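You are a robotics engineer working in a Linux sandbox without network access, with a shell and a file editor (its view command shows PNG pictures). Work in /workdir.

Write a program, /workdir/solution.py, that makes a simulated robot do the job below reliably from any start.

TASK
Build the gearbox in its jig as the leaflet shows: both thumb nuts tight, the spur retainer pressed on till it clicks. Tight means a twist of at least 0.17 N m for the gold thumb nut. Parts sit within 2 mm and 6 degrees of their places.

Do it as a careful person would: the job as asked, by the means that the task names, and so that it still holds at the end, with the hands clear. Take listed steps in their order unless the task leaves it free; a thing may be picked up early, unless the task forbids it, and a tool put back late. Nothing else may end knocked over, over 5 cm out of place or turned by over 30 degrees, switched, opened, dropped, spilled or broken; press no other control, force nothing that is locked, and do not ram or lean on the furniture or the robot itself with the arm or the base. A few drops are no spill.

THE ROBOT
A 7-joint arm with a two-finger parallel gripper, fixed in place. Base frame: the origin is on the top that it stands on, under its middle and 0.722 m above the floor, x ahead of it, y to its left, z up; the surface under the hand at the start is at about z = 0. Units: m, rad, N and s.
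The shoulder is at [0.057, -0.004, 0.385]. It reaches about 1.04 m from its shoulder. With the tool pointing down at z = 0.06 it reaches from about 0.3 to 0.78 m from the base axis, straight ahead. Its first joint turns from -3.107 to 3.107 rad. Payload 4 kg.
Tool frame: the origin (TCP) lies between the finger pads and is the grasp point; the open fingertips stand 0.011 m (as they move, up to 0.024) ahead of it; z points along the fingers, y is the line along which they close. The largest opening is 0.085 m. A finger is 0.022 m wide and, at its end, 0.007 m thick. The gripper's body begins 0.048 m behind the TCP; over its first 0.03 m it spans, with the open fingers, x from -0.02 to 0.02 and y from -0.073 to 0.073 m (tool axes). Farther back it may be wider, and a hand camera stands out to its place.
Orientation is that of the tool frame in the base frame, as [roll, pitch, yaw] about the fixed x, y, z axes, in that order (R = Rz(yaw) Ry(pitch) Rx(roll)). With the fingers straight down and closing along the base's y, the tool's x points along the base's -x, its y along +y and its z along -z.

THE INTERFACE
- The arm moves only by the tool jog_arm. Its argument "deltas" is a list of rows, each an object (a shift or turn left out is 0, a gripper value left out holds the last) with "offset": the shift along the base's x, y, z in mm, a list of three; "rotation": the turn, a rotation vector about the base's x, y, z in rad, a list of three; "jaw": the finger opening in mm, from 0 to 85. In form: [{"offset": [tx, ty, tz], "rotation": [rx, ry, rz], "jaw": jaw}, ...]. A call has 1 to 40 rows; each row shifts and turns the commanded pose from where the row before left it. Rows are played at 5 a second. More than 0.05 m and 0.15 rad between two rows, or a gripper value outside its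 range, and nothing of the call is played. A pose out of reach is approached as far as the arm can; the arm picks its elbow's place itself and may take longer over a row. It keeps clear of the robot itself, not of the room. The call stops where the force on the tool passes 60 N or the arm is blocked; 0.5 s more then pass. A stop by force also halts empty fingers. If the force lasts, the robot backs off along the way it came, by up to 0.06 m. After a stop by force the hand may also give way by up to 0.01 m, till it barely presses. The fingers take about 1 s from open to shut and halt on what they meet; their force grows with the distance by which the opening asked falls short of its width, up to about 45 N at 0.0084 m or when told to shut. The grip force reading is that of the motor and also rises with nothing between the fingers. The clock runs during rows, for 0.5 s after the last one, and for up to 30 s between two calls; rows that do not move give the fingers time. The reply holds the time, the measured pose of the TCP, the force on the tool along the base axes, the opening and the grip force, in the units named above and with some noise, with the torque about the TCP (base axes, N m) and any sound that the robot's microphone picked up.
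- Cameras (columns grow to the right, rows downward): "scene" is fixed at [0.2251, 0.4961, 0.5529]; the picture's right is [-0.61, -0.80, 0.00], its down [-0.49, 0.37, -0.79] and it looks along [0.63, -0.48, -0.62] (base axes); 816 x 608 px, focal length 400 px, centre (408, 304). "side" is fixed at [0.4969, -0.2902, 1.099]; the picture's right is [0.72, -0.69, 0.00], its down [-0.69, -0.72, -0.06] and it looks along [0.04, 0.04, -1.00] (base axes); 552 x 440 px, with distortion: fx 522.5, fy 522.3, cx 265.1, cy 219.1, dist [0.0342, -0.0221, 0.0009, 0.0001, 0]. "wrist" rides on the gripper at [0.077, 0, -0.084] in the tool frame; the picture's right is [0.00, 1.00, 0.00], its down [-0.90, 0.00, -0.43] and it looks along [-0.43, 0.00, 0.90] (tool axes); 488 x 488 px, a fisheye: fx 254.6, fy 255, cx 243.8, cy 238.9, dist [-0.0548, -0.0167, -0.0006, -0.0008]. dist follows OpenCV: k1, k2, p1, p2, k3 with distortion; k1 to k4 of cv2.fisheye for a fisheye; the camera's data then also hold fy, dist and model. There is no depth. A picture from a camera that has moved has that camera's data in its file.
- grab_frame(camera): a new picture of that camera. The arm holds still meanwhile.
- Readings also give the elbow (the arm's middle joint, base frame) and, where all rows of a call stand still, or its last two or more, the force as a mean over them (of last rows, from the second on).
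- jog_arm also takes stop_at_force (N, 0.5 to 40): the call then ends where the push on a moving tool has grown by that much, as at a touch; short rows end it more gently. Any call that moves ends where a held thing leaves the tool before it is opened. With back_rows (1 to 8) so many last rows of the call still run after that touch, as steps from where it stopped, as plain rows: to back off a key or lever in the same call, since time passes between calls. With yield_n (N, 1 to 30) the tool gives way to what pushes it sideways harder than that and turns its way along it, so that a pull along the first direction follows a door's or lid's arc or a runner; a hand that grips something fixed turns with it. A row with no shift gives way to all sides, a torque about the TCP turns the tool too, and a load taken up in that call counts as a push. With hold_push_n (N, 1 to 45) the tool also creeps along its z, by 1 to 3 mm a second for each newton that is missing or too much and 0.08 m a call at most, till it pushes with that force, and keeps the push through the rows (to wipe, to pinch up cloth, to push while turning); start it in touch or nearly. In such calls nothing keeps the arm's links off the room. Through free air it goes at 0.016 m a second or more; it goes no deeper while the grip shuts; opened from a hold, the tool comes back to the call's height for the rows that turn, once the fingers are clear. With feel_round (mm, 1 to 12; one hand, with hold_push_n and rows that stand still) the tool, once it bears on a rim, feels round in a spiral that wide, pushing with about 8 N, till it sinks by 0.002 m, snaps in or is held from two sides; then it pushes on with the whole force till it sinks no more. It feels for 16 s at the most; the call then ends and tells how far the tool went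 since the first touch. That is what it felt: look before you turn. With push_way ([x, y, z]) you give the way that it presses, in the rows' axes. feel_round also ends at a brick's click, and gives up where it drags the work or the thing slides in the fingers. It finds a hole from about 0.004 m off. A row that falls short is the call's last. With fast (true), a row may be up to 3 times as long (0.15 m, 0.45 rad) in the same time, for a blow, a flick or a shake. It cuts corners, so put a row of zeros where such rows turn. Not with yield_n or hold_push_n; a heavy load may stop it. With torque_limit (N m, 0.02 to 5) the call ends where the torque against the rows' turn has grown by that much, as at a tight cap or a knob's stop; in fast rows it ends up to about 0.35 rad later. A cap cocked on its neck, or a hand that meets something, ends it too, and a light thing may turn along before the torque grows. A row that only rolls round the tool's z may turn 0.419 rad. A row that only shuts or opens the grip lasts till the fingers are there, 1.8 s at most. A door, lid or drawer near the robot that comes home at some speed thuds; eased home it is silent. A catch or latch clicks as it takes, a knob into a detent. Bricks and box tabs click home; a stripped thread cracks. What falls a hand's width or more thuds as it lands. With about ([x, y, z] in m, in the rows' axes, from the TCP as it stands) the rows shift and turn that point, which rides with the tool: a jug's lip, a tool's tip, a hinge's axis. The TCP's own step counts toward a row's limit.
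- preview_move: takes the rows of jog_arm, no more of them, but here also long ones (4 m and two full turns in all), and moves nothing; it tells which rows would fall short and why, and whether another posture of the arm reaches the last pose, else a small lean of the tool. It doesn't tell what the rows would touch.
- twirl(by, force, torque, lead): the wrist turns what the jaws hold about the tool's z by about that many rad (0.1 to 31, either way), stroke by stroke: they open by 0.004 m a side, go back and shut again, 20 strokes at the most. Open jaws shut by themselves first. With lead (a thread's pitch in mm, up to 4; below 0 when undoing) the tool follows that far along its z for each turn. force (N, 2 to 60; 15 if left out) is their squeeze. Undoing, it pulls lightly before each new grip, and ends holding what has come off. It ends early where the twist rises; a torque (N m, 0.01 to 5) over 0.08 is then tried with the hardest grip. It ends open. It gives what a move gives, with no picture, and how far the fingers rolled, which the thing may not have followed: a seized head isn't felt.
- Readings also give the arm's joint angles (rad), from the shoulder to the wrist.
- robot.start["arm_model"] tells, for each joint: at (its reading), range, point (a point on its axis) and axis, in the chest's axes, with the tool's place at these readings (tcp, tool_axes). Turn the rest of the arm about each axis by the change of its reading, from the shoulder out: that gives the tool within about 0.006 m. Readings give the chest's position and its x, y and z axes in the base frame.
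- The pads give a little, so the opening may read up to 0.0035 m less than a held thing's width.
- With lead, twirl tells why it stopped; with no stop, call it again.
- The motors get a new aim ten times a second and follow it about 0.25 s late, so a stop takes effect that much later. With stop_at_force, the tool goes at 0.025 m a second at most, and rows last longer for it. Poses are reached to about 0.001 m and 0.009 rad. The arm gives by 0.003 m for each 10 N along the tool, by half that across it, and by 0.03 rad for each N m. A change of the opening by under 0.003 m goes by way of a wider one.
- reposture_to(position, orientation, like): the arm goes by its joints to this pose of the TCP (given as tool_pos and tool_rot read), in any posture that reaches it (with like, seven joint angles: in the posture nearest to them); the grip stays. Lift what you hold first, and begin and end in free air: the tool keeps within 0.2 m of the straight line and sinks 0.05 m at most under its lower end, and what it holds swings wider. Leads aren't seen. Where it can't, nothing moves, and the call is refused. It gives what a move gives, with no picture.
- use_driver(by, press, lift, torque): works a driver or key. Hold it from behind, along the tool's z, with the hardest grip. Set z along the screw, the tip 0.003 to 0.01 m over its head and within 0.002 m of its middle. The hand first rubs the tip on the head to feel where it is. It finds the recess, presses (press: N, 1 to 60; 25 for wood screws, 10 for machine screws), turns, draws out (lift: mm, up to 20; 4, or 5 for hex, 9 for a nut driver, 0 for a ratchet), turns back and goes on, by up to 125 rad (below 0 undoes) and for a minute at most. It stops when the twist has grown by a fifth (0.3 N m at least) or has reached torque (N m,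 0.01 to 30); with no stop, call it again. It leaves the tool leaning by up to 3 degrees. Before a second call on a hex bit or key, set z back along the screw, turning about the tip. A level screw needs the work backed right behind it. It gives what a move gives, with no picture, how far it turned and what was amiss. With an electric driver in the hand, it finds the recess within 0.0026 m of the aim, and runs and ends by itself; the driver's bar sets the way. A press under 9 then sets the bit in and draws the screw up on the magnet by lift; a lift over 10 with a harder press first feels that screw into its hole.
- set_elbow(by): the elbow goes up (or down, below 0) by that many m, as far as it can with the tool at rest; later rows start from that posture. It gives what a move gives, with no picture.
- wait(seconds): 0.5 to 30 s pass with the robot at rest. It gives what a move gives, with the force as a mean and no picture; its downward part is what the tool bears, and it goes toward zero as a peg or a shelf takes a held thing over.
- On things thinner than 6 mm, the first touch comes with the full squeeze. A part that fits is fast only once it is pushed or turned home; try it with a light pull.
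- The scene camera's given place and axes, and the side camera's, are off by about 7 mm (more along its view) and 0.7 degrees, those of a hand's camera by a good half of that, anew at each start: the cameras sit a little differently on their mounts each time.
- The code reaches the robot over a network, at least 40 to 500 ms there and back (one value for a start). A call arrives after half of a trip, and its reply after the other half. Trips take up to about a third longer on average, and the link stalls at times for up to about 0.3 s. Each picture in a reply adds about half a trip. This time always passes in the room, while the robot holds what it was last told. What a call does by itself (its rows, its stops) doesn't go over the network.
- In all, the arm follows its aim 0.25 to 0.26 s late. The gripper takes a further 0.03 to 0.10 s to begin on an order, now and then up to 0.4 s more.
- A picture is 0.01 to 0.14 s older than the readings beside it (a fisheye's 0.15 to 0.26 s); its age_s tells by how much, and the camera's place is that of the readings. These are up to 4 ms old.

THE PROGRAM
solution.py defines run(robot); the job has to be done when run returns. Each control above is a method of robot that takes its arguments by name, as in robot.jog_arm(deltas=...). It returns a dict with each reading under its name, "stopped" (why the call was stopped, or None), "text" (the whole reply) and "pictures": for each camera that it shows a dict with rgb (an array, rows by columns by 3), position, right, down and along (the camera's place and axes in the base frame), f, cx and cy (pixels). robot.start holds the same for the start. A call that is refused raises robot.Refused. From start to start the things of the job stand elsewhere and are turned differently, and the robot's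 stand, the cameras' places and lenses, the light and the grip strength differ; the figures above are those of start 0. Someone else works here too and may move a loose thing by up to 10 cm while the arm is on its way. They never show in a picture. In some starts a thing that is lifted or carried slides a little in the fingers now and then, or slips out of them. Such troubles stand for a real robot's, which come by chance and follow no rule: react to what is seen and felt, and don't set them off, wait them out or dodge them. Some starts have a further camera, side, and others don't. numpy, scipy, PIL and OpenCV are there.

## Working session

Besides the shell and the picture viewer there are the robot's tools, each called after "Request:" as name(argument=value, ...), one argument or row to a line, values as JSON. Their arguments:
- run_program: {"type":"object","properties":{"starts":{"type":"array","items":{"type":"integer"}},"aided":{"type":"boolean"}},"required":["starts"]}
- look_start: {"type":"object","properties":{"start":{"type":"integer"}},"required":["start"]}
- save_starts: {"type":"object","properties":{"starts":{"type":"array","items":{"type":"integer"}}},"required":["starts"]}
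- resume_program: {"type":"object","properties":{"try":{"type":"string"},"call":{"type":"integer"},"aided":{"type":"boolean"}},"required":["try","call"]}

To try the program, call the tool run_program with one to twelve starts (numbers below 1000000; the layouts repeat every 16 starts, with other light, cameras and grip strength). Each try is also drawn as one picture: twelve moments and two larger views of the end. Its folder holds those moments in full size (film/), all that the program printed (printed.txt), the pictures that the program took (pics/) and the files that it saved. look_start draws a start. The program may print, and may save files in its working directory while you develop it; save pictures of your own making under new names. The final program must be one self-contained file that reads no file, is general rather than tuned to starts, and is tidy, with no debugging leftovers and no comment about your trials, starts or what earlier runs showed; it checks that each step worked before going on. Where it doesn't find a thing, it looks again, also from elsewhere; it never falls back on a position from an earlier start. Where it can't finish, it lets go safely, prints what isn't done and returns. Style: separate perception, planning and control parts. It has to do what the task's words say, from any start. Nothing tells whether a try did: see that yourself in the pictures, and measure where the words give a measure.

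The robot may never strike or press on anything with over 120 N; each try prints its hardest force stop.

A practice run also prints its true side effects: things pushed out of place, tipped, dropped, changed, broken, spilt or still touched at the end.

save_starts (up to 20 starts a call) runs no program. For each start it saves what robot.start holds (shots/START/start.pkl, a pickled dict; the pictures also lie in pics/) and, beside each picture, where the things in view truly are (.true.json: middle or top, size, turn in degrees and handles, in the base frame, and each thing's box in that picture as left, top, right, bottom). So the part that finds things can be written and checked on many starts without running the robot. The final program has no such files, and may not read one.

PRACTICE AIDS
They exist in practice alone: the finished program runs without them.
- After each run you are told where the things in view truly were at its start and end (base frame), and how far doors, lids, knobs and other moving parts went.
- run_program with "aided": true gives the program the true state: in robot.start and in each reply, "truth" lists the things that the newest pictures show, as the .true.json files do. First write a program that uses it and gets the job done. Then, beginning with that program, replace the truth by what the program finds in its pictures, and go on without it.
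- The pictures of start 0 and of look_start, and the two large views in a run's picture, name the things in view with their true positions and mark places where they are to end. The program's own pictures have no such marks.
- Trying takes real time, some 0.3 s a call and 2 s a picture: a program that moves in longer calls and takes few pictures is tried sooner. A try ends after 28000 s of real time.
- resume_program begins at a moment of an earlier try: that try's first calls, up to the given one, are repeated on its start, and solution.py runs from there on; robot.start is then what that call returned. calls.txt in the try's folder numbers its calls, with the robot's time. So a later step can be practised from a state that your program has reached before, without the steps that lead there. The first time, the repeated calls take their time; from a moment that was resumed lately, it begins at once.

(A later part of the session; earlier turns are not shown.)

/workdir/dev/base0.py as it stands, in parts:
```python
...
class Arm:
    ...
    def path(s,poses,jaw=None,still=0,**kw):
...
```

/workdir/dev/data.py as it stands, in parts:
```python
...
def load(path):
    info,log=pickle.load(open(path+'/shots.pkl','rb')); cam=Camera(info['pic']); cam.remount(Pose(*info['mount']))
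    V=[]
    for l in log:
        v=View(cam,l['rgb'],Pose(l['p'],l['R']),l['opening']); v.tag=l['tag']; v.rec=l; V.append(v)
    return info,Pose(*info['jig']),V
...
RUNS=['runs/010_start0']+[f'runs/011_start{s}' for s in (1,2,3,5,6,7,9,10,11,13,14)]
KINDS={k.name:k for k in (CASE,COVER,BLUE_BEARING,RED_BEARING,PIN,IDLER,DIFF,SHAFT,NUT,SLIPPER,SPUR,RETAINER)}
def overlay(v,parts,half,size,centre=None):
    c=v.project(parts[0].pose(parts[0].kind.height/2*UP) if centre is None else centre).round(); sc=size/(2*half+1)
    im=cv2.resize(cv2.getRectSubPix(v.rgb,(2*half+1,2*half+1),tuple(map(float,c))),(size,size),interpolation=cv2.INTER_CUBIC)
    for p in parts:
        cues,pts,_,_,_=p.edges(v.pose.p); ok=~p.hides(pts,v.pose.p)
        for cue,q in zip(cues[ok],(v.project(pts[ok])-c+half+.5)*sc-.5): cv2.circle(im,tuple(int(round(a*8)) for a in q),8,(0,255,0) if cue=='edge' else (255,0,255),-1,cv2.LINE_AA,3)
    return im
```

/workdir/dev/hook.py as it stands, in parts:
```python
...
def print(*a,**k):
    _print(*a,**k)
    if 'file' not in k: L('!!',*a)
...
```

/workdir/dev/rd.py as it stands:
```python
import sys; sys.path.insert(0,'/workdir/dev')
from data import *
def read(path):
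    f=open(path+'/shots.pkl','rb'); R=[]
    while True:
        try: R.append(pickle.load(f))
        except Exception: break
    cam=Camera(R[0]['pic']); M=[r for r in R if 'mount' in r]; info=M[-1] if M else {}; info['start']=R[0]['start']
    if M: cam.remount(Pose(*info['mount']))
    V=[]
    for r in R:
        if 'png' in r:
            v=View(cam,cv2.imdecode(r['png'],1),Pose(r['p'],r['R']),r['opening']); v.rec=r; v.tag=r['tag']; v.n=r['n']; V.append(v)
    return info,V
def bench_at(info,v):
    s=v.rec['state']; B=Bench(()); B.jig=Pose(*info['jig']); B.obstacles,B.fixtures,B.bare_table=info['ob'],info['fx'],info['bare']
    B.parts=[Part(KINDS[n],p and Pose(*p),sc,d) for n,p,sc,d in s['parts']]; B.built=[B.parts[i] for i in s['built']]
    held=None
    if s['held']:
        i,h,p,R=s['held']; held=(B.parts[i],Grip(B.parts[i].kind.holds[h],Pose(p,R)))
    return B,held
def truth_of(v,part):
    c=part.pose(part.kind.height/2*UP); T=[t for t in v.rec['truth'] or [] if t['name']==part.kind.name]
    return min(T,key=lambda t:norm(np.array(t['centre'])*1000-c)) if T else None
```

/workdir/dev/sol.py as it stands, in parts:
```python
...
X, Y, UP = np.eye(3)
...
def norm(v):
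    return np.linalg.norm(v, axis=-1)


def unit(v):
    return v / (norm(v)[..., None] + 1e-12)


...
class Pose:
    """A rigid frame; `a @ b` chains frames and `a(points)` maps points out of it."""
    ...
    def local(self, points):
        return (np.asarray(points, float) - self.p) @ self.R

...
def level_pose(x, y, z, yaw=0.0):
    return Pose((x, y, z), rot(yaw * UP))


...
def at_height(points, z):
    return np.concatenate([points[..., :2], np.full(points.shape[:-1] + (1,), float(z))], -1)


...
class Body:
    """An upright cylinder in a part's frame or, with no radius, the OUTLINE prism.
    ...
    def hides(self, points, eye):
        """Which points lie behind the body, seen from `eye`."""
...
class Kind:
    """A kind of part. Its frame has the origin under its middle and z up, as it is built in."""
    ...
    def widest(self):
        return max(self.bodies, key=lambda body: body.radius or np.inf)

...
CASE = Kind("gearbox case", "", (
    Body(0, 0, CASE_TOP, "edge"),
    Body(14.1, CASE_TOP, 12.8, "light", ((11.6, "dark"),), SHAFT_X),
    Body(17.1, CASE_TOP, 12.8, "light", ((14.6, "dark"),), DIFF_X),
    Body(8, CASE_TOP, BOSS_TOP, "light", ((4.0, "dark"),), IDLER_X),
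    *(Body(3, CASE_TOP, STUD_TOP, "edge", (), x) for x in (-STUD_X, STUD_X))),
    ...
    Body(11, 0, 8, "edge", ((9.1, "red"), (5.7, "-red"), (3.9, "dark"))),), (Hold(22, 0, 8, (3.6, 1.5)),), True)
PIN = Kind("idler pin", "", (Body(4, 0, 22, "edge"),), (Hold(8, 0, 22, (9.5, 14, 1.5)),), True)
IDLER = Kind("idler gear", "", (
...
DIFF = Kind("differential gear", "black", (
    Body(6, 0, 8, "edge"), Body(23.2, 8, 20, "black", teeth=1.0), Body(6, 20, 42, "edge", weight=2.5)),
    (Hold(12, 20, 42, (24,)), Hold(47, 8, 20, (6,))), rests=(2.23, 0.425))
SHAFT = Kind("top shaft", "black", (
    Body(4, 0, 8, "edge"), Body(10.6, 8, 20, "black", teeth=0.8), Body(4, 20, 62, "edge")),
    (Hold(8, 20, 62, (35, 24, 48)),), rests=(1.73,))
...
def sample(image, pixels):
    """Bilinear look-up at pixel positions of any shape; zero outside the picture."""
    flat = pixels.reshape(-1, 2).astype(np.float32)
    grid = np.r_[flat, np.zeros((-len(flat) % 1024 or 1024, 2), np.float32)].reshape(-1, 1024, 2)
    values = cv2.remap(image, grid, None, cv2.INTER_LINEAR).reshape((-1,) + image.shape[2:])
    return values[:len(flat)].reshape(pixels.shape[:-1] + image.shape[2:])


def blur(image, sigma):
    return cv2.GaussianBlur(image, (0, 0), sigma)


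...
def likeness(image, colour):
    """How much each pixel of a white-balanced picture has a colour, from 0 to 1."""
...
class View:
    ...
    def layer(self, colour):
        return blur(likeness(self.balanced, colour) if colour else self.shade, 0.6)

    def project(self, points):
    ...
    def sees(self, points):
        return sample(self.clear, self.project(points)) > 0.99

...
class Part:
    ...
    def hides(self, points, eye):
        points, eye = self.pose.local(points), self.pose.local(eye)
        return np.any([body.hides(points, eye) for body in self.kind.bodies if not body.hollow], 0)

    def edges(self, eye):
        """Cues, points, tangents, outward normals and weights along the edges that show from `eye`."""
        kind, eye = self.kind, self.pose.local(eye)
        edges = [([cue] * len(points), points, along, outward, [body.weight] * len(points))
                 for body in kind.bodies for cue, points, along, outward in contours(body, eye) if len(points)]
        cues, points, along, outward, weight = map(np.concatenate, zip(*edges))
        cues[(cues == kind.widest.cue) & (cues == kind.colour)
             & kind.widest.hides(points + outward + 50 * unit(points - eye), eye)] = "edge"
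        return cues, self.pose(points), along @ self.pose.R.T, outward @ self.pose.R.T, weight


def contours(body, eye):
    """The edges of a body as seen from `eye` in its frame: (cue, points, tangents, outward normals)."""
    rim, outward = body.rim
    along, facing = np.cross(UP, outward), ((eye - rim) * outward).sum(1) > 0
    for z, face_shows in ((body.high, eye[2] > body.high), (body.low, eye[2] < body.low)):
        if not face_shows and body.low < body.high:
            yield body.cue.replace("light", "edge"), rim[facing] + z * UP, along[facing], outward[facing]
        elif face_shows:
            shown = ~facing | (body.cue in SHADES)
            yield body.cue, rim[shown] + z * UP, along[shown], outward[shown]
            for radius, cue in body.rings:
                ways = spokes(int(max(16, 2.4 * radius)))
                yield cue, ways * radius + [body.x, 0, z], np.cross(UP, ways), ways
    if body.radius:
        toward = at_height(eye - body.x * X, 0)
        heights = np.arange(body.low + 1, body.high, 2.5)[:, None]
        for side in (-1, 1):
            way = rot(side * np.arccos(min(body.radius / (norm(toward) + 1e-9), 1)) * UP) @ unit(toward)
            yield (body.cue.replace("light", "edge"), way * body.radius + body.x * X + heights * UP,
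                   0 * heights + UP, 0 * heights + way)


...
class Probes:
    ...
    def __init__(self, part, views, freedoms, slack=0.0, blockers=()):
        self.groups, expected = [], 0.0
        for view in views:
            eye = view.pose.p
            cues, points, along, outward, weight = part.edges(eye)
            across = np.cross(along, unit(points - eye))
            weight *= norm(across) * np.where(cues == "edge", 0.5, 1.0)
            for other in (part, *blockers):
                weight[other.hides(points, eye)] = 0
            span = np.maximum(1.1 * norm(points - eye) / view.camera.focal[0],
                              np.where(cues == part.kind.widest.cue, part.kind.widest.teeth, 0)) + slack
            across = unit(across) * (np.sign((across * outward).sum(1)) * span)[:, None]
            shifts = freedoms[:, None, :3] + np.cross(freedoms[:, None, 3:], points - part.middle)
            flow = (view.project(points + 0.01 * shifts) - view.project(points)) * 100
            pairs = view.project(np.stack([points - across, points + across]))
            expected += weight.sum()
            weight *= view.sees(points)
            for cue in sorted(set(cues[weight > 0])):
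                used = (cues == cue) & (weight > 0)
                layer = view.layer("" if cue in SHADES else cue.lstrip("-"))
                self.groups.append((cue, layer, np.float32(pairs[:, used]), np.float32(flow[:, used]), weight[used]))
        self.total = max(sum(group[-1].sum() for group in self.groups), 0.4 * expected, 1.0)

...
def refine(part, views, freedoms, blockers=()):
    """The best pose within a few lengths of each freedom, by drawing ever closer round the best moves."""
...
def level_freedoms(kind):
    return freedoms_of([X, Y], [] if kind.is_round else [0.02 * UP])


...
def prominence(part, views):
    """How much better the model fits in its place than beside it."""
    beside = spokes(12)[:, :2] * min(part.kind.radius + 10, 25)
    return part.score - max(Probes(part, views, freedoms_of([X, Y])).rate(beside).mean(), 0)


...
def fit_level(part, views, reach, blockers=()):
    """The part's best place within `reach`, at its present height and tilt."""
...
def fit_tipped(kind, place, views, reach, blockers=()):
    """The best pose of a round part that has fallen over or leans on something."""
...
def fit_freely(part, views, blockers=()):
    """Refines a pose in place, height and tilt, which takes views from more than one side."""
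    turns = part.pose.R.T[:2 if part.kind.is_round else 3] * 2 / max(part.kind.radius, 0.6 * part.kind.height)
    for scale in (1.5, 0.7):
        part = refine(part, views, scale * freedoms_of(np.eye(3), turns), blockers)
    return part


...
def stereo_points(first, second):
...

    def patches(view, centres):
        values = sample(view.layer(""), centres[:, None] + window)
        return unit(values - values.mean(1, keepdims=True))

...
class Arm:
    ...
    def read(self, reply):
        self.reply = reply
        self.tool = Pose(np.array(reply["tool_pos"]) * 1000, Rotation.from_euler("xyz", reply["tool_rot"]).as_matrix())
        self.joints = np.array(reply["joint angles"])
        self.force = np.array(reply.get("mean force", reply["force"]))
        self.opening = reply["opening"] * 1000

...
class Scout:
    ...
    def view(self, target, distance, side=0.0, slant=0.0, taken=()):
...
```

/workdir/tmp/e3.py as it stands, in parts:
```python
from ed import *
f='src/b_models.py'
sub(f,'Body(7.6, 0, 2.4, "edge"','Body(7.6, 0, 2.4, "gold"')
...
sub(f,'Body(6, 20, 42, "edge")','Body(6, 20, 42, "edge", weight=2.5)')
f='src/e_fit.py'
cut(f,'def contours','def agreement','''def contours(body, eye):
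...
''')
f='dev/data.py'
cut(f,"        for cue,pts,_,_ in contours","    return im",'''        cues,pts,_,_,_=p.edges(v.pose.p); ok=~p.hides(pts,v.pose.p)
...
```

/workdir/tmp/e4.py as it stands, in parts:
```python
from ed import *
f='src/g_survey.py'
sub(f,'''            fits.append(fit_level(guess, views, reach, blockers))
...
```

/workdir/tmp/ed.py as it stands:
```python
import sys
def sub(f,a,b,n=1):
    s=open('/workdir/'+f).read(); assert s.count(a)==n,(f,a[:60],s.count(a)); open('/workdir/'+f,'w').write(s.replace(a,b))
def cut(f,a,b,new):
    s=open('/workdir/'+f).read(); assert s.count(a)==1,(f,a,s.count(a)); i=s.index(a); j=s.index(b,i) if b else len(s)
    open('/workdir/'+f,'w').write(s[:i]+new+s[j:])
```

```bash
cd /workdir && cat > tmp/e30.py <<'E'
from ed import *
sub('src/c_camera.py','''        return blur(likeness(self.balanced, colour) if colour else self.shade, 0.6)
''','''        """The picture's likeness to a colour or, given none, its brightness without soft shadows."""
        if colour:
            return blur(likeness(self.balanced, colour), 0.6)
        return 1.6 * (blur(self.shade, 0.6) - 0.85 * blur(self.shade, 2.5))
''')
sub('src/g_survey.py','''    def patches(view, centres):
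        values = sample(view.layer(""), centres[:, None] + window)
''','''    shades = {view: blur(view.shade, 0.6) for view in (first, second)}

    def patches(view, centres):
        values = sample(shades[view], centres[:, None] + window)
''')
sub('src/g_survey.py','''.reshape(-1, 2)

    shades =''','''.reshape(-1, 2)
    shades =''')
sub('src/b_models.py','(Body(4, 0, 22, "edge"),)','(Body(3.8, 0.6, 21.4, "edge"),)')
E
(cd tmp; python3 e30.py); dev/build.sh dev/hook.py
cat > tmp/t34.py <<'E'
import sys; sys.path.insert(0,'/workdir/dev')
from rd import *
import sol, collections
ims=[]
for s in (0,1,2,3,5,6,7,9,10,11,13,14):
    info,V=read(f'runs/014_start{s}')
    for v in V[20:]:
        for t in v.rec['truth'] or []:
            k=KINDS.get(t['name'])
            if k not in (DIFF,SHAFT,CASE) or t['tilt']>2: continue
            c=np.array(t['centre'])*1000; foot=c-k.height/2*UP
            if abs(foot[2])>1.2 or norm(v.pose.p-c)>200+k.radius/2 or v.sees(k.cloud+foot).mean()<.85: continue
            pose=level_pose(*c[:2],0,np.radians(t['yaw']))
            f=fit_level(Part(k,pose),[v],6)
            if norm(f.pose.p-pose.p)>2.2 and (k is not CASE or len([i for i in ims if i[0] is CASE])<3):
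                g=refine(Part(k,pose),[v],.3*level_freedoms(k))
                print(s,v.n,v.tag[:8],k.name,f.pose.p-pose.p,'%.2f %.2f'%(f.score,g.score))
                h=150 if k is CASE else 60
                ims.append((k,np.hstack([overlay(v,[g],h,260),overlay(v,[f],h,260,c)])))
ims=[i[1] for i in ims][:15]
ims+=[0*ims[0]]*(-len(ims)%3)
cv2.imwrite('tmp/a.png',cv2.cvtColor(np.vstack([np.hstack(ims[i:i+3]) for i in range(0,len(ims),3)]),cv2.COLOR_RGB2BGR))
E
python3 tmp/t34.py
```

```text
5 36 carry<se top shaft [5.4  2.56 0.  ] 0.33 0.34
6 23 confirm< top shaft [ 2.77 -0.23  0.  ] 0.33 0.29
7 55 inspect< gearbox case [1.23 2.38 0.  ] 0.26 0.24
9 43 confirm< differential gear [ 5.66 -0.23  0.  ] 0.35 0.26
10 80 confirm< differential gear [ 1.93 -5.49  0.  ] 0.31 0.24
10 97 inspect< gearbox case [-3.04 -5.2   0.  ] 0.16 0.06
10 99 inspect< gearbox case [1.28 3.22 0.  ] 0.15 0.14
13 20 inspect< differential gear [ 7.33 -2.93  0.  ] 0.29 0.26
13 22 inspect< differential gear [2.03 0.94 0.  ] 0.31 0.30
13 25 carry<se top shaft [ 5.2  -1.86  0.  ] 0.35 0.35
13 27 measure_ top shaft [2.73 0.91 0.  ] 0.31 0.32
13 34 seat<bri top shaft [ 4.9  -0.16  0.  ] 0.38 0.39
13 49 measure_ top shaft [5.86 0.16 0.  ] 0.31 0.32
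13 50 confirm< differential gear [7.65 0.7  0.  ] 0.31 0.25
```

View /workdir/tmp/a.png

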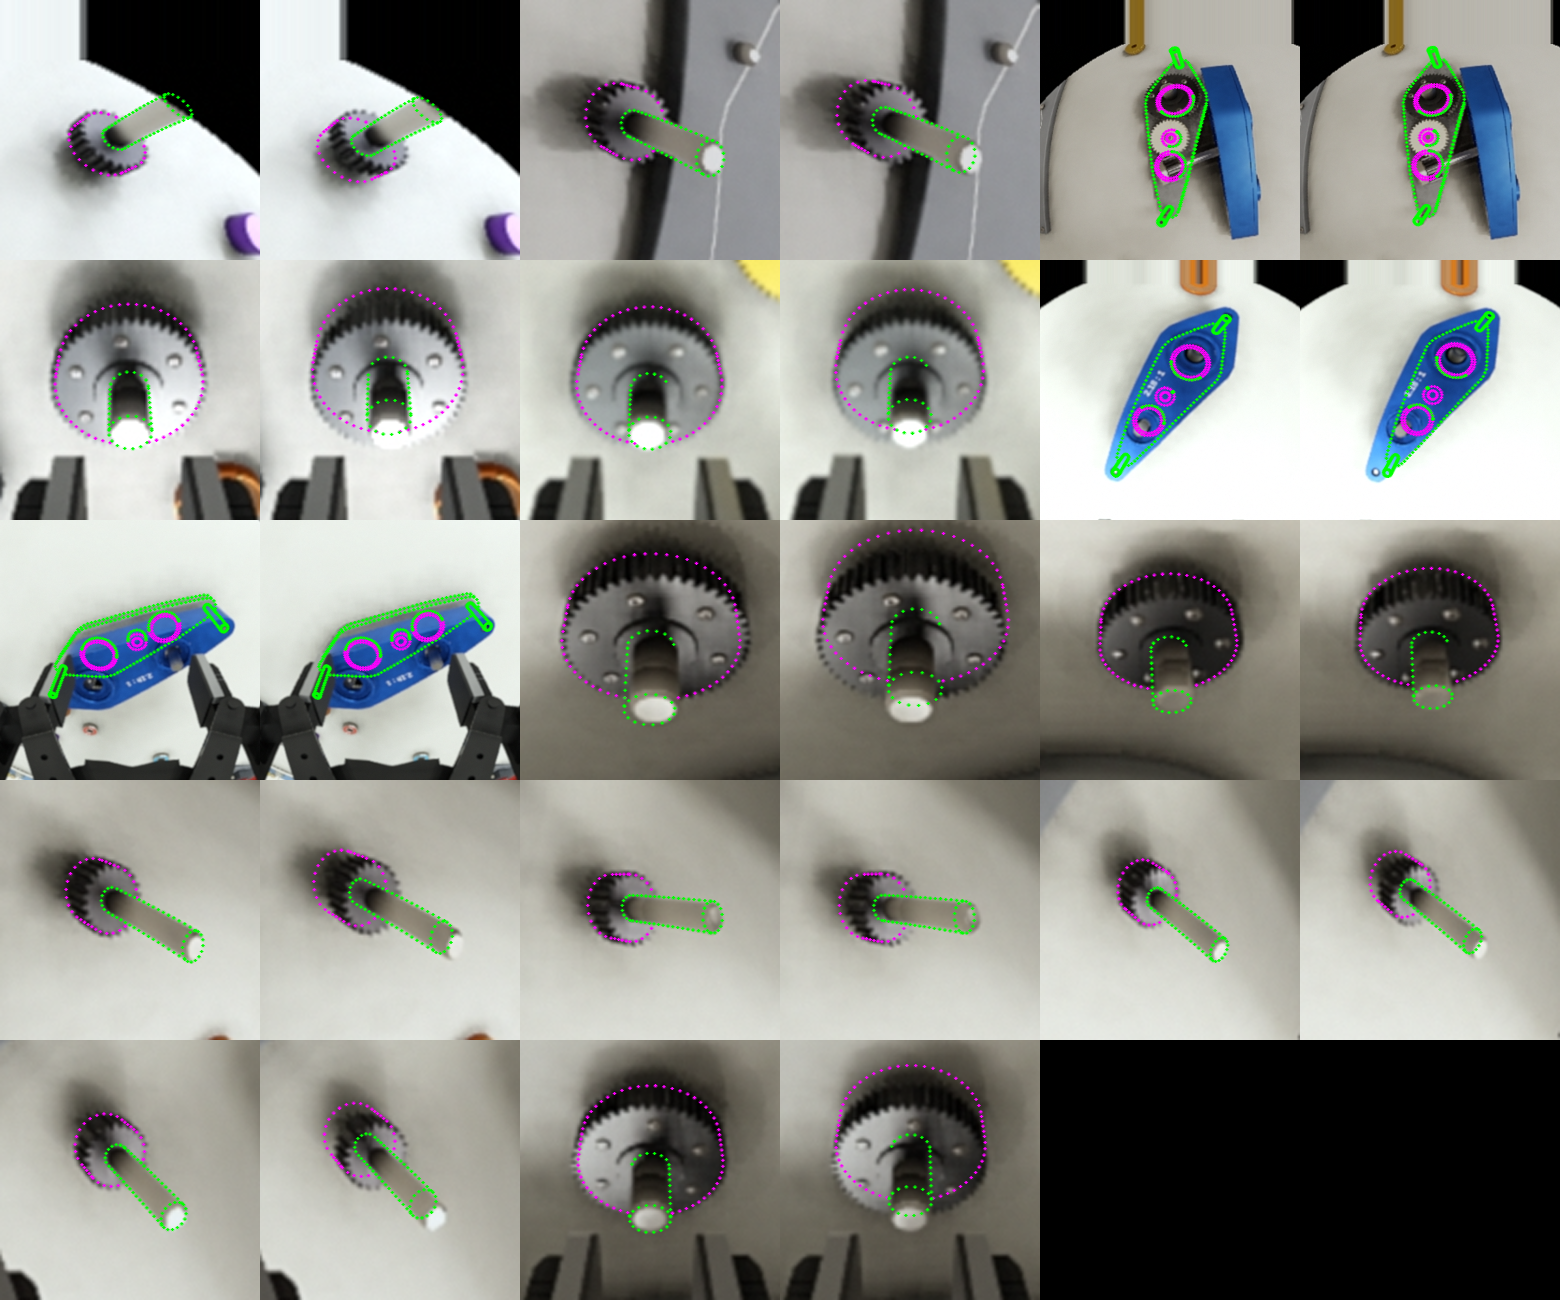

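```bash
cd /workdir && cat > tmp/t35.py <<'E'
import sys; sys.path.insert(0,'/workdir/dev')
from rd import *
import sol, collections
rng=np.random.default_rng(0)
cases=collections.defaultdict(list)
for s in (0,1,2,3,5,6,7,9,10,11,13,14):
    info,V=read(f'runs/014_start{s}')
    for v in V[20:]:
        n=len(v.rec['state']['built'])
        for t in v.rec['truth'] or []:
            k=KINDS.get(t['name'])
            if k not in (DIFF,SHAFT) or t['tilt']>2 or n>7 or n==7 and 'measure' not in v.tag: continue
            c=np.array(t['centre'])*1000; foot=c-k.height/2*UP
            if norm(v.pose.p-c)>200+k.radius/2 or v.sees(k.cloud+foot).mean()<(.85 if foot[2]<30 else .4): continue
            cases[k].append((v,Pose(foot),'table' if foot[2]<2 else 'case' if foot[2]<23 else 'held'))
def D(cue,w,hub,wt=1,r=23.2,t=1.): return Kind('d','black',(Body(6,0,8,'edge'),Body(r,8,20,cue,teeth=t,weight=wt),*[Body(10.5,20,22,'edge')]*hub,Body(5.9,22 if hub else 20,41.6,'edge',weight=w)),DIFF.holds)
def S(cue,w,wt=1,r=10.6,t=.8): return Kind('d','black',(Body(4,0,8,'edge'),Body(r,8,20,cue,teeth=t,weight=wt),Body(3.9,20,61.6,'edge',weight=w)),DIFF.holds)
def plus(k,b): return Kind('d','black',k.bodies+(b,),k.holds)
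VAR={DIFF:dict(old=DIFF,edge=D('edge',1,0),hub=D('edge',1,1),hub2=D('edge',2,1),both=plus(D('edge',1.5,1),Body(23.2,8,20,'black',teeth=1,weight=.3)),t14=D('edge',1.5,1,t=1.4)),
 SHAFT:dict(old=SHAFT,edge=S('edge',1),e2=S('edge',1,2),both=plus(S('edge',1),Body(10.6,8,20,'black',teeth=.8,weight=.3)),top=plus(S('edge',1),Body(3.5,62,62,'edge')))}
for k0,C in cases.items():
  for name,k in VAR[k0].items():
    E=[]
    for v,pose,w in C:
        f=fit_level(Part(k,pose),[v],6); E.append((w,norm(f.pose.p-pose.p),f.score,prominence(f,[v])))
    o='%-6s %-5s'%(k0.name[:6],name)
    for w in ('table','case','held'):
        e=np.array([x[1:] for x in E if x[0]==w]); o+=' | %s %d med %.2f >1.5:%d >3:%d s %s p %.2f'%(w,len(e),np.median(e[:,0]),(e[:,0]>1.5).sum(),(e[:,0]>3).sum(),np.percentile(e[:,1],[0,50]),e[:,2].min())
    print(o,flush=True)
E
python3 tmp/t35.py
```

```text
top sh old   | table 78 med 0.76 >1.5:8 >3:7 s [0.32 0.46] p 0.26 | case 26 med 0.97 >1.5:4 >3:1 s [0.26 0.34] p 0.17 | held 10 med 1.13 >1.5:2 >3:0 s [0.26 0.4 ] p 0.22
top sh edge  | table 78 med 0.58 >1.5:1 >3:0 s [0.51 0.6 ] p 0.29 | case 26 med 0.66 >1.5:6 >3:4 s [0.44 0.56] p 0.16 | held 10 med 0.61 >1.5:1 >3:0 s [0.47 0.54] p 0.23
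top sh e2    | table 78 med 0.60 >1.5:3 >3:0 s [0.54 0.62] p 0.33 | case 26 med 0.83 >1.5:5 >3:1 s [0.51 0.58] p 0.24 | held 10 med 0.57 >1.5:1 >3:0 s [0.58 0.64] p 0.29
top sh both  | table 78 med 0.63 >1.5:0 >3:0 s [0.48 0.56] p 0.29 | case 26 med 0.77 >1.5:4 >3:1 s [0.42 0.49] p 0.20 | held 10 med 0.71 >1.5:2 >3:0 s [0.46 0.52] p 0.26
top sh top   | table 78 med 0.63 >1.5:2 >3:1 s [0.49 0.59] p 0.27 | case 26 med 0.75 >1.5:10 >3:9 s [0.47 0.54] p 0.17 | held 10 med 0.59 >1.5:1 >3:0 s [0.44 0.53] p 0.22
differ old   | table 40 med 0.74 >1.5:9 >3:4 s [0.29 0.54] p 0.21 | case 52 med 0.99 >1.5:14 >3:3 s [0.24 0.46] p 0.13 | held 14 med 1.23 >1.5:4 >3:0 s [0.44 0.56] p 0.31
differ edge  | table 40 med 0.74 >1.5:1 >3:0 s [0.58 0.65] p 0.32 | case 52 med 0.79 >1.5:2 >3:0 s [0.53 0.63] p 0.24 | held 14 med 1.19 >1.5:4 >3:1 s [0.61 0.66] p 0.26
differ hub   | table 40 med 0.91 >1.5:4 >3:0 s [0.56 0.6 ] p 0.28 | case 52 med 0.80 >1.5:2 >3:0 s [0.48 0.59] p 0.19 | held 14 med 0.95 >1.5:2 >3:1 s [0.56 0.64] p 0.24
differ hub2  | table 40 med 0.85 >1.5:3 >3:0 s [0.57 0.61] p 0.27 | case 52 med 0.81 >1.5:2 >3:0 s [0.53 0.61] p 0.22 | held 14 med 1.07 >1.5:3 >3:1 s [0.54 0.63] p 0.19
differ both  | table 40 med 0.83 >1.5:1 >3:0 s [0.5  0.57] p 0.28 | case 52 med 0.85 >1.5:2 >3:0 s [0.44 0.53] p 0.20 | held 14 med 1.10 >1.5:2 >3:0 s [0.54 0.58] p 0.23
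differ t14   | table 40 med 0.85 >1.5:7 >3:0 s [0.57 0.62] p 0.27 | case 52 med 0.94 >1.5:7 >3:0 s [0.52 0.61] p 0.20 | held 14 med 1.04 >1.5:6 >3:2 s [0.58 0.64] p 0.18
```

```bash
cd /workdir && cat tmp/t10.py; echo ------; cat tmp/t23.py; echo -----; cat tmp/t20.py
```

```text
import sys; sys.path.insert(0,'dev')
from data import *
for r in RUNS:
    info,jig,V=load(r); t0=time.time()
    pairs=[(v,V[i+1]) for i,v in enumerate(V) if v.tag=='survey']; S=[v for v in V if v.tag in('survey','cal')]
    B=Bench((COVER,SPUR,SLIPPER,BLUE_BEARING,BLUE_BEARING,RED_BEARING,RED_BEARING,RETAINER,NUT,NUT,DIFF,SHAFT,CASE,IDLER,PIN))
    B.obstacles=find_obstacles(pairs); M=Mosaic(S,B.obstacles,jig.p,500); B.fixtures=joined([find_rack(M,jig),jig(prism_points(JIG_PLATE,-12,0,4))]); o=[]
    for part in B.parts:
        kind=part.kind; T=[np.array(t['centre'])*1000 for t in info['truth'] if t['name']==kind.name]
        F=B.sightings(part,M,S)
        if F: part.pose=F[0].pose
        o.append(kind.name.split()[-2][:3]+kind.name.split()[-1][:2]+' '+' '.join('%d%s%s'%(f.score*100,'t' if f.pose.tilt>.01 else '','' if min(norm((f.pose(kind.height/2*UP)-c)[:2]) for c in T)<12 else 'x') for f in F[:2]))
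    print(r[-2:],'|'.join(o),'%.0fs'%(time.time()-t0))
------
import sys; sys.path.insert(0,'/workdir/dev')
from rd import *
import sol
# all near/slant pairs from old data: does best_fit choose the right tilt?
for run in RUNS:
    info,jig,V=load(run); out=[]
    for i,v in enumerate(V):
        if v.tag.startswith('near') and i+1<len(V) and V[i+1].tag.startswith('slant'):
            t=v.rec['thing']; k=KINDS[t['name']]
            if k not in (NUT,DIFF,RETAINER): continue
            T=[x for x in V[i+1].rec['truth'] if x['name']==k.name and norm(np.array(x['centre'])-t['centre'])<.005]
            if not T: continue
            c=np.array(t['centre'])*1000; B=Bench([k]); B.jig=jig; B.fixtures=jig(JIG_CLOUD); vs=[v,V[i+1]]
            t0=time.time()
            up=fit_level(Part(k,level_pose(*c[:2],0)),vs,10); tp=fit_tipped(k,at_height(c,0),vs,14)
            out.append('%s t%d up%.2f tip%.2f/%.0f %.1fs'%(k.name[:4],t['tilt'],up.score,tp.score,np.degrees(tp.pose.tilt),time.time()-t0))
    print(run[-7:],' | '.join(out))
info,V=read('runs/012_start12')
for ns in ((129,130),(134,135),(135,)):
    vs=[V[n] for n in ns]; t=[t for t in vs[-1].rec['truth'] if 'nut' in t['name'] and t['tilt']>30][0]; c=np.array(t['centre'])*1000;k=NUT
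    up=fit_level(Part(k,level_pose(*c[:2],0)),vs,10); tp=fit_tipped(k,at_height(c,0),vs,14)
    fl=Part(k,tp.pose@overturned(k)); fl=fit_level(fl,vs,5)
    print(ns,t['tilt'],'up%.2f tip%.2f/%.0f flipped %.2f'%(up.score,tp.score,np.degrees(tp.pose.tilt),fl.score))
-----
import sys; sys.path.insert(0,'/workdir/dev')
from rd import *
ims=[]
for run in ('012_start8','012_start4','012_start12'):
    info,V=read('runs/'+run)
    for v in V:
        if not v.tag.startswith('carry<seat'): continue
        B,(part,grip)=bench_at(info,v)
        prior=Part(part.kind,v.tool@grip.pose.inverse())
        t=truth_of(v,prior)
        way=unit(np.cross(v.tool.R[:,1],-UP))
        fr=freedoms_of([way]); ticks=np.arange(-10,10.01,.25)
        sc=Probes(prior,[v],fr).rate(ticks[:,None])
        d=(np.array(t['centre'])*1000-prior.pose(prior.kind.height/2*UP)) if t else np.zeros(3)
        print(run[4:],v.n,'%-20s'%part.kind.name,'lean %3.0f'%np.degrees(grip.lean),'true x %5.1f y %5.1f z %5.1f tilt %s'%(d@way,d@v.tool.R[:,1],d[2],t and t['tilt']),'| fit %5.2f s %.2f s0 %.2f'%(ticks[sc.argmax()],sc.max(),sc[40]),'e %.1f'%(ticks[sc.argmax()]-d@way))
        if run=='012_start12': ims.append(overlay(v,[prior],80,322))
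mont(ims[:12],'tmp/m.png',4)
```

```bash
cd /workdir && cat > tmp/e31.py <<'E'
from ed import *
cut('src/e_fit.py','    def edges(self, eye):','def contours','''    def edges(self, eye):
        """Cues, points, tangents, outward normals, weights and teeth along the edges that show from `eye`."""
        kind, eye = self.kind, self.pose.local(eye)
        edges = [([cue] * len(points), points, along, outward, [body.weight] * len(points),
                  [body.teeth * (cue == body.cue)] * len(points))
                 for body in kind.bodies for cue, points, along, outward in contours(body, eye) if len(points)]
        cues, points, along, outward, weight, teeth = map(np.concatenate, zip(*edges))
        cues[(cues == kind.widest.cue) & (cues == kind.colour)
             & kind.widest.hides(points + outward + 50 * unit(points - eye), eye)] = "edge"
        return cues, self.pose(points), along @ self.pose.R.T, outward @ self.pose.R.T, weight, teeth


''')
sub('src/e_fit.py','cues, points, along, outward, weight = part.edges(eye)','cues, points, along, outward, weight, teeth = part.edges(eye)')
sub('src/e_fit.py','''view.camera.focal[0],
                              np.where(cues == part.kind.widest.cue, part.kind.widest.teeth, 0)) + slack''','view.camera.focal[0], teeth) + slack')
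sub('dev/data.py','cues,pts,_,_,_=','cues,pts,*_=')
sub('src/b_models.py','Body(23.2, 8, 20, "black", teeth=1.0), Body(6, 20, 42, "edge", weight=2.5)),','Body(23.2, 8, 20, "edge", teeth=1.0), Body(6, 20, 42, "edge")),')
sub('src/b_models.py','Body(10.6, 8, 20, "black", teeth=0.8)','Body(10.6, 8, 20, "edge", teeth=0.8, weight=1.5)')
E
(cd tmp; python3 e31.py); dev/build.sh dev/hook.py
cat > tmp/t36.py <<'E'
import sys; sys.path.insert(0,'/workdir/dev')
from rd import *
import sol
for run in RUNS:
    info,jig,V=load(run); out=[]
    for i,v in enumerate(V):
        if v.tag.startswith('near') and i+1<len(V) and V[i+1].tag.startswith('slant'):
            t=v.rec['thing']; k=KINDS[t['name']]
            if k not in (SHAFT,DIFF,PIN,CASE): continue
            T=[x for x in V[i+1].rec['truth'] if x['name']==k.name and norm(np.array(x['centre'])-t['centre'])<.005]
            if not T: continue
            c=np.array(t['centre'])*1000; vs=[v,V[i+1]]
            up=fit_level(Part(k,level_pose(*c[:2],0,np.radians(t['yaw']))),vs,10); tp=fit_tipped(k,at_height(c,0),vs,14) if k.is_round else fit_freely(up,vs)
            out.append('%s t%d up %.2f/%.2f tip%.0f %.2f/%.2f'%(k.name[-5:],t['tilt'],up.score,prominence(up,vs),np.degrees(tp.pose.tilt),tp.score,prominence(tp,vs)))
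    print(run[-2:],' | '.join(out))
E
(python3 tmp/t10.py > tmp/o10.txt &) ; python3 tmp/t36.py; sleep 100; cat tmp/o10.txt
```

```text
t0 shaft t0 up 0.65/0.53 tip22 0.48/0.36 |  gear t0 up 0.68/0.49 tip24 0.57/0.39 | r pin t0 up 0.47/0.41 tip17 0.40/0.34
t1 shaft t0 up 0.67/0.56 tip99 0.43/0.33 | r pin t0 up 0.59/0.45 tip33 0.51/0.34 |  gear t0 up 0.66/0.46 tip24 0.54/0.35
t2 shaft t0 up 0.67/0.55 tip24 0.46/0.35 |  gear t0 up 0.65/0.48 tip24 0.58/0.40 | r pin t0 up 0.43/0.36 tip16 0.39/0.33
t3  gear t24 up 0.51/0.29 tip24 0.59/0.37 | r pin t0 up 0.44/0.38 tip90 0.32/0.25 | shaft t0 up 0.67/0.56 tip99 0.42/0.30
t5 r pin t0 up 0.50/0.44 tip90 0.31/0.24 | shaft t0 up 0.60/0.50 tip99 0.38/0.28 |  gear t0 up 0.65/0.45 tip24 0.53/0.33
t6 r pin t0 up 0.50/0.41 tip90 0.33/0.23 |  gear t0 up 0.65/0.47 tip24 0.54/0.36 | shaft t0 up 0.63/0.43 tip18 0.54/0.35
t7 r pin t0 up 0.45/0.39 tip12 0.37/0.30 | shaft t0 up 0.64/0.53 tip25 0.46/0.35 |  gear t0 up 0.65/0.48 tip24 0.52/0.37
t9 shaft t99 up 0.40/0.25 tip99 0.51/0.37 |  gear t0 up 0.65/0.46 tip24 0.56/0.38 | r pin t0 up 0.44/0.38 tip22 0.38/0.32
10 r pin t0 up 0.44/0.39 tip90 0.25/0.18 |  gear t0 up 0.70/0.55 tip24 0.54/0.38 | shaft t0 up 0.60/0.48 tip99 0.38/0.26
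11 shaft t0 up 0.62/0.50 tip99 0.45/0.32 |  gear t24 up 0.55/0.33 tip24 0.59/0.36 | r pin t0 up 0.45/0.37 tip18 0.37/0.29
13 r pin t0 up 0.48/0.43 tip90 0.28/0.22 |  gear t0 up 0.48/0.30 tip24 0.49/0.31 | shaft t0 up 0.63/0.52 tip99 0.38/0.26
14 r pin t0 up 0.46/0.40 tip90 0.29/0.22 |  gear t0 up 0.65/0.46 tip24 0.53/0.34 | shaft t0 up 0.66/0.56 tip13 0.54/0.43
```

```bash
cd /workdir && sleep 120; cat tmp/o10.txt; ps aux | grep t10 | head -3
```

```text
agent     5532  0.0  0.0   4320  2592 ?        S    18:56   0:00 grep t10
```

```bash
cd /workdir && cat tmp/o10.txt; cat > tmp/t37.py <<'E'
import sys; sys.path.insert(0,'/workdir/dev')
from rd import *
import sol
oc=sol.contours
def contours(body,eye):
    if body.cue!='steel':
        yield from oc(body,eye); return
    rim, outward = body.rim
    along, facing = np.cross(UP, outward), ((eye - rim) * outward).sum(1) > 0
    for z, face_shows in ((body.high, eye[2] > body.high), (body.low, eye[2] < body.low)):
        yield 'light' if face_shows else 'dark', rim[facing] + z * UP, along[facing], outward[facing]
        if face_shows: yield FAR, rim[~facing] + z * UP, along[~facing], outward[~facing]
    for c,*r in list(oc(body,eye))[-2:]: yield ('dark',*r)
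sol.contours=contours
def D(cue,w,wt=1,r=23.2,t=1.,hub=0): return Kind('d','black',(Body(6,0,8,'edge'),Body(r,8,20,cue,teeth=t,weight=wt),*[Body(10.5,20,22,'edge')]*hub,Body(5.9,20+2*hub,41.6,'edge',weight=w)),DIFF.holds,rests=DIFF.rests)
def S(cue,w,wt=1,r=10.6,t=.8): return Kind('d','black',(Body(4,0,8,'edge'),Body(r,8,20,cue,teeth=t,weight=wt),Body(3.9,20,61.6,'edge',weight=w)),DIFF.holds,rests=SHAFT.rests)
C=[]
for run in RUNS:
    info,jig,V=load(run)
    for i,v in enumerate(V):
        if v.tag.startswith('near') and i+1<len(V) and V[i+1].tag.startswith('slant'):
            t=v.rec['thing']; k=KINDS[t['name']]
            if k not in (SHAFT,DIFF): continue
            T=[x for x in V[i+1].rec['truth'] if x['name']==k.name and norm(np.array(x['centre'])-t['centre'])<.005]
            if T: C.append((k,t,[v,V[i+1]]))
for k0,name,k,FAR in ((DIFF,'steel',D('steel',2),'edge'),(DIFF,'steel dark',D('steel',2),'dark'),(DIFF,'steel dark 3',D('steel',3,t=1.3),'dark'),(SHAFT,'steel',S('steel',1),'edge'),(SHAFT,'steel dark',S('steel',1),'dark')):
    out=[]
    for kk,t,vs in C:
        if kk is not k0: continue
        c=np.array(t['centre'])*1000
        up=fit_level(Part(k,level_pose(*c[:2],0)),vs,10); tp=fit_tipped(k,at_height(c,0),vs,14); b=tp if t['tilt'] else up
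        out.append('%s%d:%d e%.1f'%('T' if t['tilt'] else '',100*up.score,100*tp.score,norm(b.pose(k0.height/2*UP)-c)))
    print(k0.name[:5],name,' | '.join(out),flush=True)
E
python3 tmp/t37.py;  cat tmp/o10.txt
```

```text
diffe steel 56:44 e0.1 | 56:41 e1.2 | 54:43 e0.7 | T37:50 e0.9 | 54:35 e1.0 | 56:44 e1.0 | 53:38 e0.4 | 45:45 e0.3 | 65:45 e0.9 | T44:39 e1.9 | 29:43 e3.0 | 54:41 e1.1
diffe steel dark 53:44 e0.1 | 50:38 e0.8 | 55:47 e0.8 | T27:45 e1.0 | 49:38 e0.8 | 50:37 e1.0 | 51:38 e0.4 | 47:45 e0.4 | 64:45 e0.8 | T31:38 e1.4 | 23:29 e2.9 | 54:37 e0.5
diffe steel dark 3 54:43 e0.1 | 52:38 e0.6 | 57:46 e0.7 | T29:46 e1.1 | 51:37 e0.8 | 52:37 e1.1 | 52:36 e0.3 | 49:45 e0.5 | 65:45 e0.9 | T32:39 e1.4 | 26:31 e2.9 | 55:35 e0.6
top s steel 51:37 e0.9 | 57:38 e0.4 | 58:38 e0.4 | 58:37 e1.0 | 44:31 e0.4 | 52:40 e0.5 | 52:39 e0.7 | T24:31 e31.6 | 42:31 e0.4 | 53:35 e0.4 | 46:34 e0.8 | 52:36 e0.8
top s steel dark 54:31 e0.8 | 60:37 e0.4 | 61:37 e0.4 | 61:38 e0.9 | 46:34 e0.4 | 51:38 e0.3 | 54:38 e0.0 | T14:30 e31.6 | 44:32 e0.3 | 55:35 e0.2 | 45:33 e0.7 | 49:37 e1.1
t0 geaco 52|spuge 65 13x|slipl 57|blube 49 45|blube 45 12tx|redbe 58 46|redbe 46 12x|spure 64|thunu 67 64|thunu 64|difge 38 17x|topsh 50 23x|geaca 52|idlge 66 46x|idlpi 41 26x 34s
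t1 geaco 51|spuge 61 14x|slipl 57|blube 56 50|blube 50|redbe 42 36|redbe 36|spure 60|thunu 73 64|thunu 64 42x|difge 36 15tx|topsh 48|geaca 53|idlge 60 32x|idlpi 40 25x 35s
t2 geaco 51|spuge 41 15x|slipl 51 18x|blube 52 48|blube 48|redbe 42 34|redbe 34 13x|spure 51|thunu 73 64|thunu 64 14x|difge 32 14tx|topsh 44|geaca 51|idlge 62 26x|idlpi 39 21x 31s
t3 geaco 49|spuge 62 14x|slipl 45|blube 56 38|blube 38 13x|redbe 55 50|redbe 50|spure 53|thunu 67 55|thunu 55 26tx|difge 32 17x|topsh 39|geaca 33|idlge 58 18x|idlpi 39 21x 34s
t5 geaco 53|spuge 71 14x|slipl 53|blube 41 35|blube 35 12x|redbe 47 31|redbe 31 16x|spure 45|thunu 65 57|thunu 57|difge 39 15x|topsh 42|geaca 54|idlge 65 49x|idlpi 45 25x 29s
t6 geaco 51|spuge 33|slipl 45 12x|blube 53 36|blube 36|redbe 57 35|redbe 35|spure 48|thunu 68 44|thunu 44 20tx|difge 34 15x|topsh 37|geaca 47|idlge 57 23x|idlpi 28 25 33s
t7 geaco 47|spuge 59|slipl 57|blube 56 41|blube 41|redbe 41 39|redbe 39|spure 46|thunu 74 69|thunu 69 14x|difge 36 16tx|topsh 46|geaca 52|idlge 58 16x|idlpi 39 23x 33s
t9 geaco 52 21x|spuge 65|slipl 53 20tx|blube 54 42|blube 42 19x|redbe 49 34|redbe 34 12tx|spure 49|thunu 72 62|thunu 62 27tx|difge 32 16tx|topsh 29x 20x|geaca 51|idlge 66 23x|idlpi 45 19x 32s
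10 geaco 45|spuge 64 14x|slipl 48 36tx|blube 43 37|blube 37 12tx|redbe 42 15x|redbe 15x 12tx|spure 45|thunu 65 64|thunu 64 23tx|difge 35 19x|topsh 45 13x|geaca 46|idlge 54 45x|idlpi 36 34x 25s
11 geaco 41|spuge 62 13x|slipl 40 12x|blube 55 45|blube 45|redbe 34 30|redbe 30 18x|spure 54|thunu 67 60|thunu 60|difge 25 17tx|topsh 44|geaca 42|idlge 59 22x|idlpi 25 22x 30s
13 geaco 48|spuge 68|slipl 49 20x|blube 53 46|blube 46 17x|redbe 38 37|redbe 37|spure 51|thunu 64 45|thunu 45|difge 38 16tx|topsh 42 21x|geaca 52|idlge 60 29x|idlpi 43 20x 37s
14 geaco 49|spuge 58 13x|slipl 47 17x|blube 57 46|blube 46|redbe 45 33|redbe 33 17tx|spure 45|thunu 50 45|thunu 45|difge 35 16tx|topsh 33|geaca 49|idlge 64 27x|idlpi 38 25x 28s
```

```bash
cd /workdir && cat > tmp/t38.py <<'E'
import sys; sys.path.insert(0,'/workdir/dev')
from rd import *
ims=[]
for run in ('runs/011_start3','runs/011_start11','runs/011_start13','runs/011_start9'):
    info,jig,V=load(run)
    for i,v in enumerate(V):
        if v.tag.startswith('near') and i+1<len(V) and V[i+1].tag.startswith('slant'):
            t=v.rec['thing']; k=KINDS[t['name']]
            if k is not DIFF: continue
            c=np.array(t['centre'])*1000; vs=[v,V[i+1]]
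            up=fit_level(Part(k,level_pose(*c[:2],0)),vs,10); tp=fit_tipped(k,at_height(c,0),vs,14)
            ims.append(np.hstack([overlay(w,[f],75,300,c) for w in vs for f in (up,tp)]))
cv2.imwrite('tmp/a.png',cv2.cvtColor(np.vstack(ims),cv2.COLOR_RGB2BGR))
E
python3 tmp/t38.py
```

```text
(no output)
```

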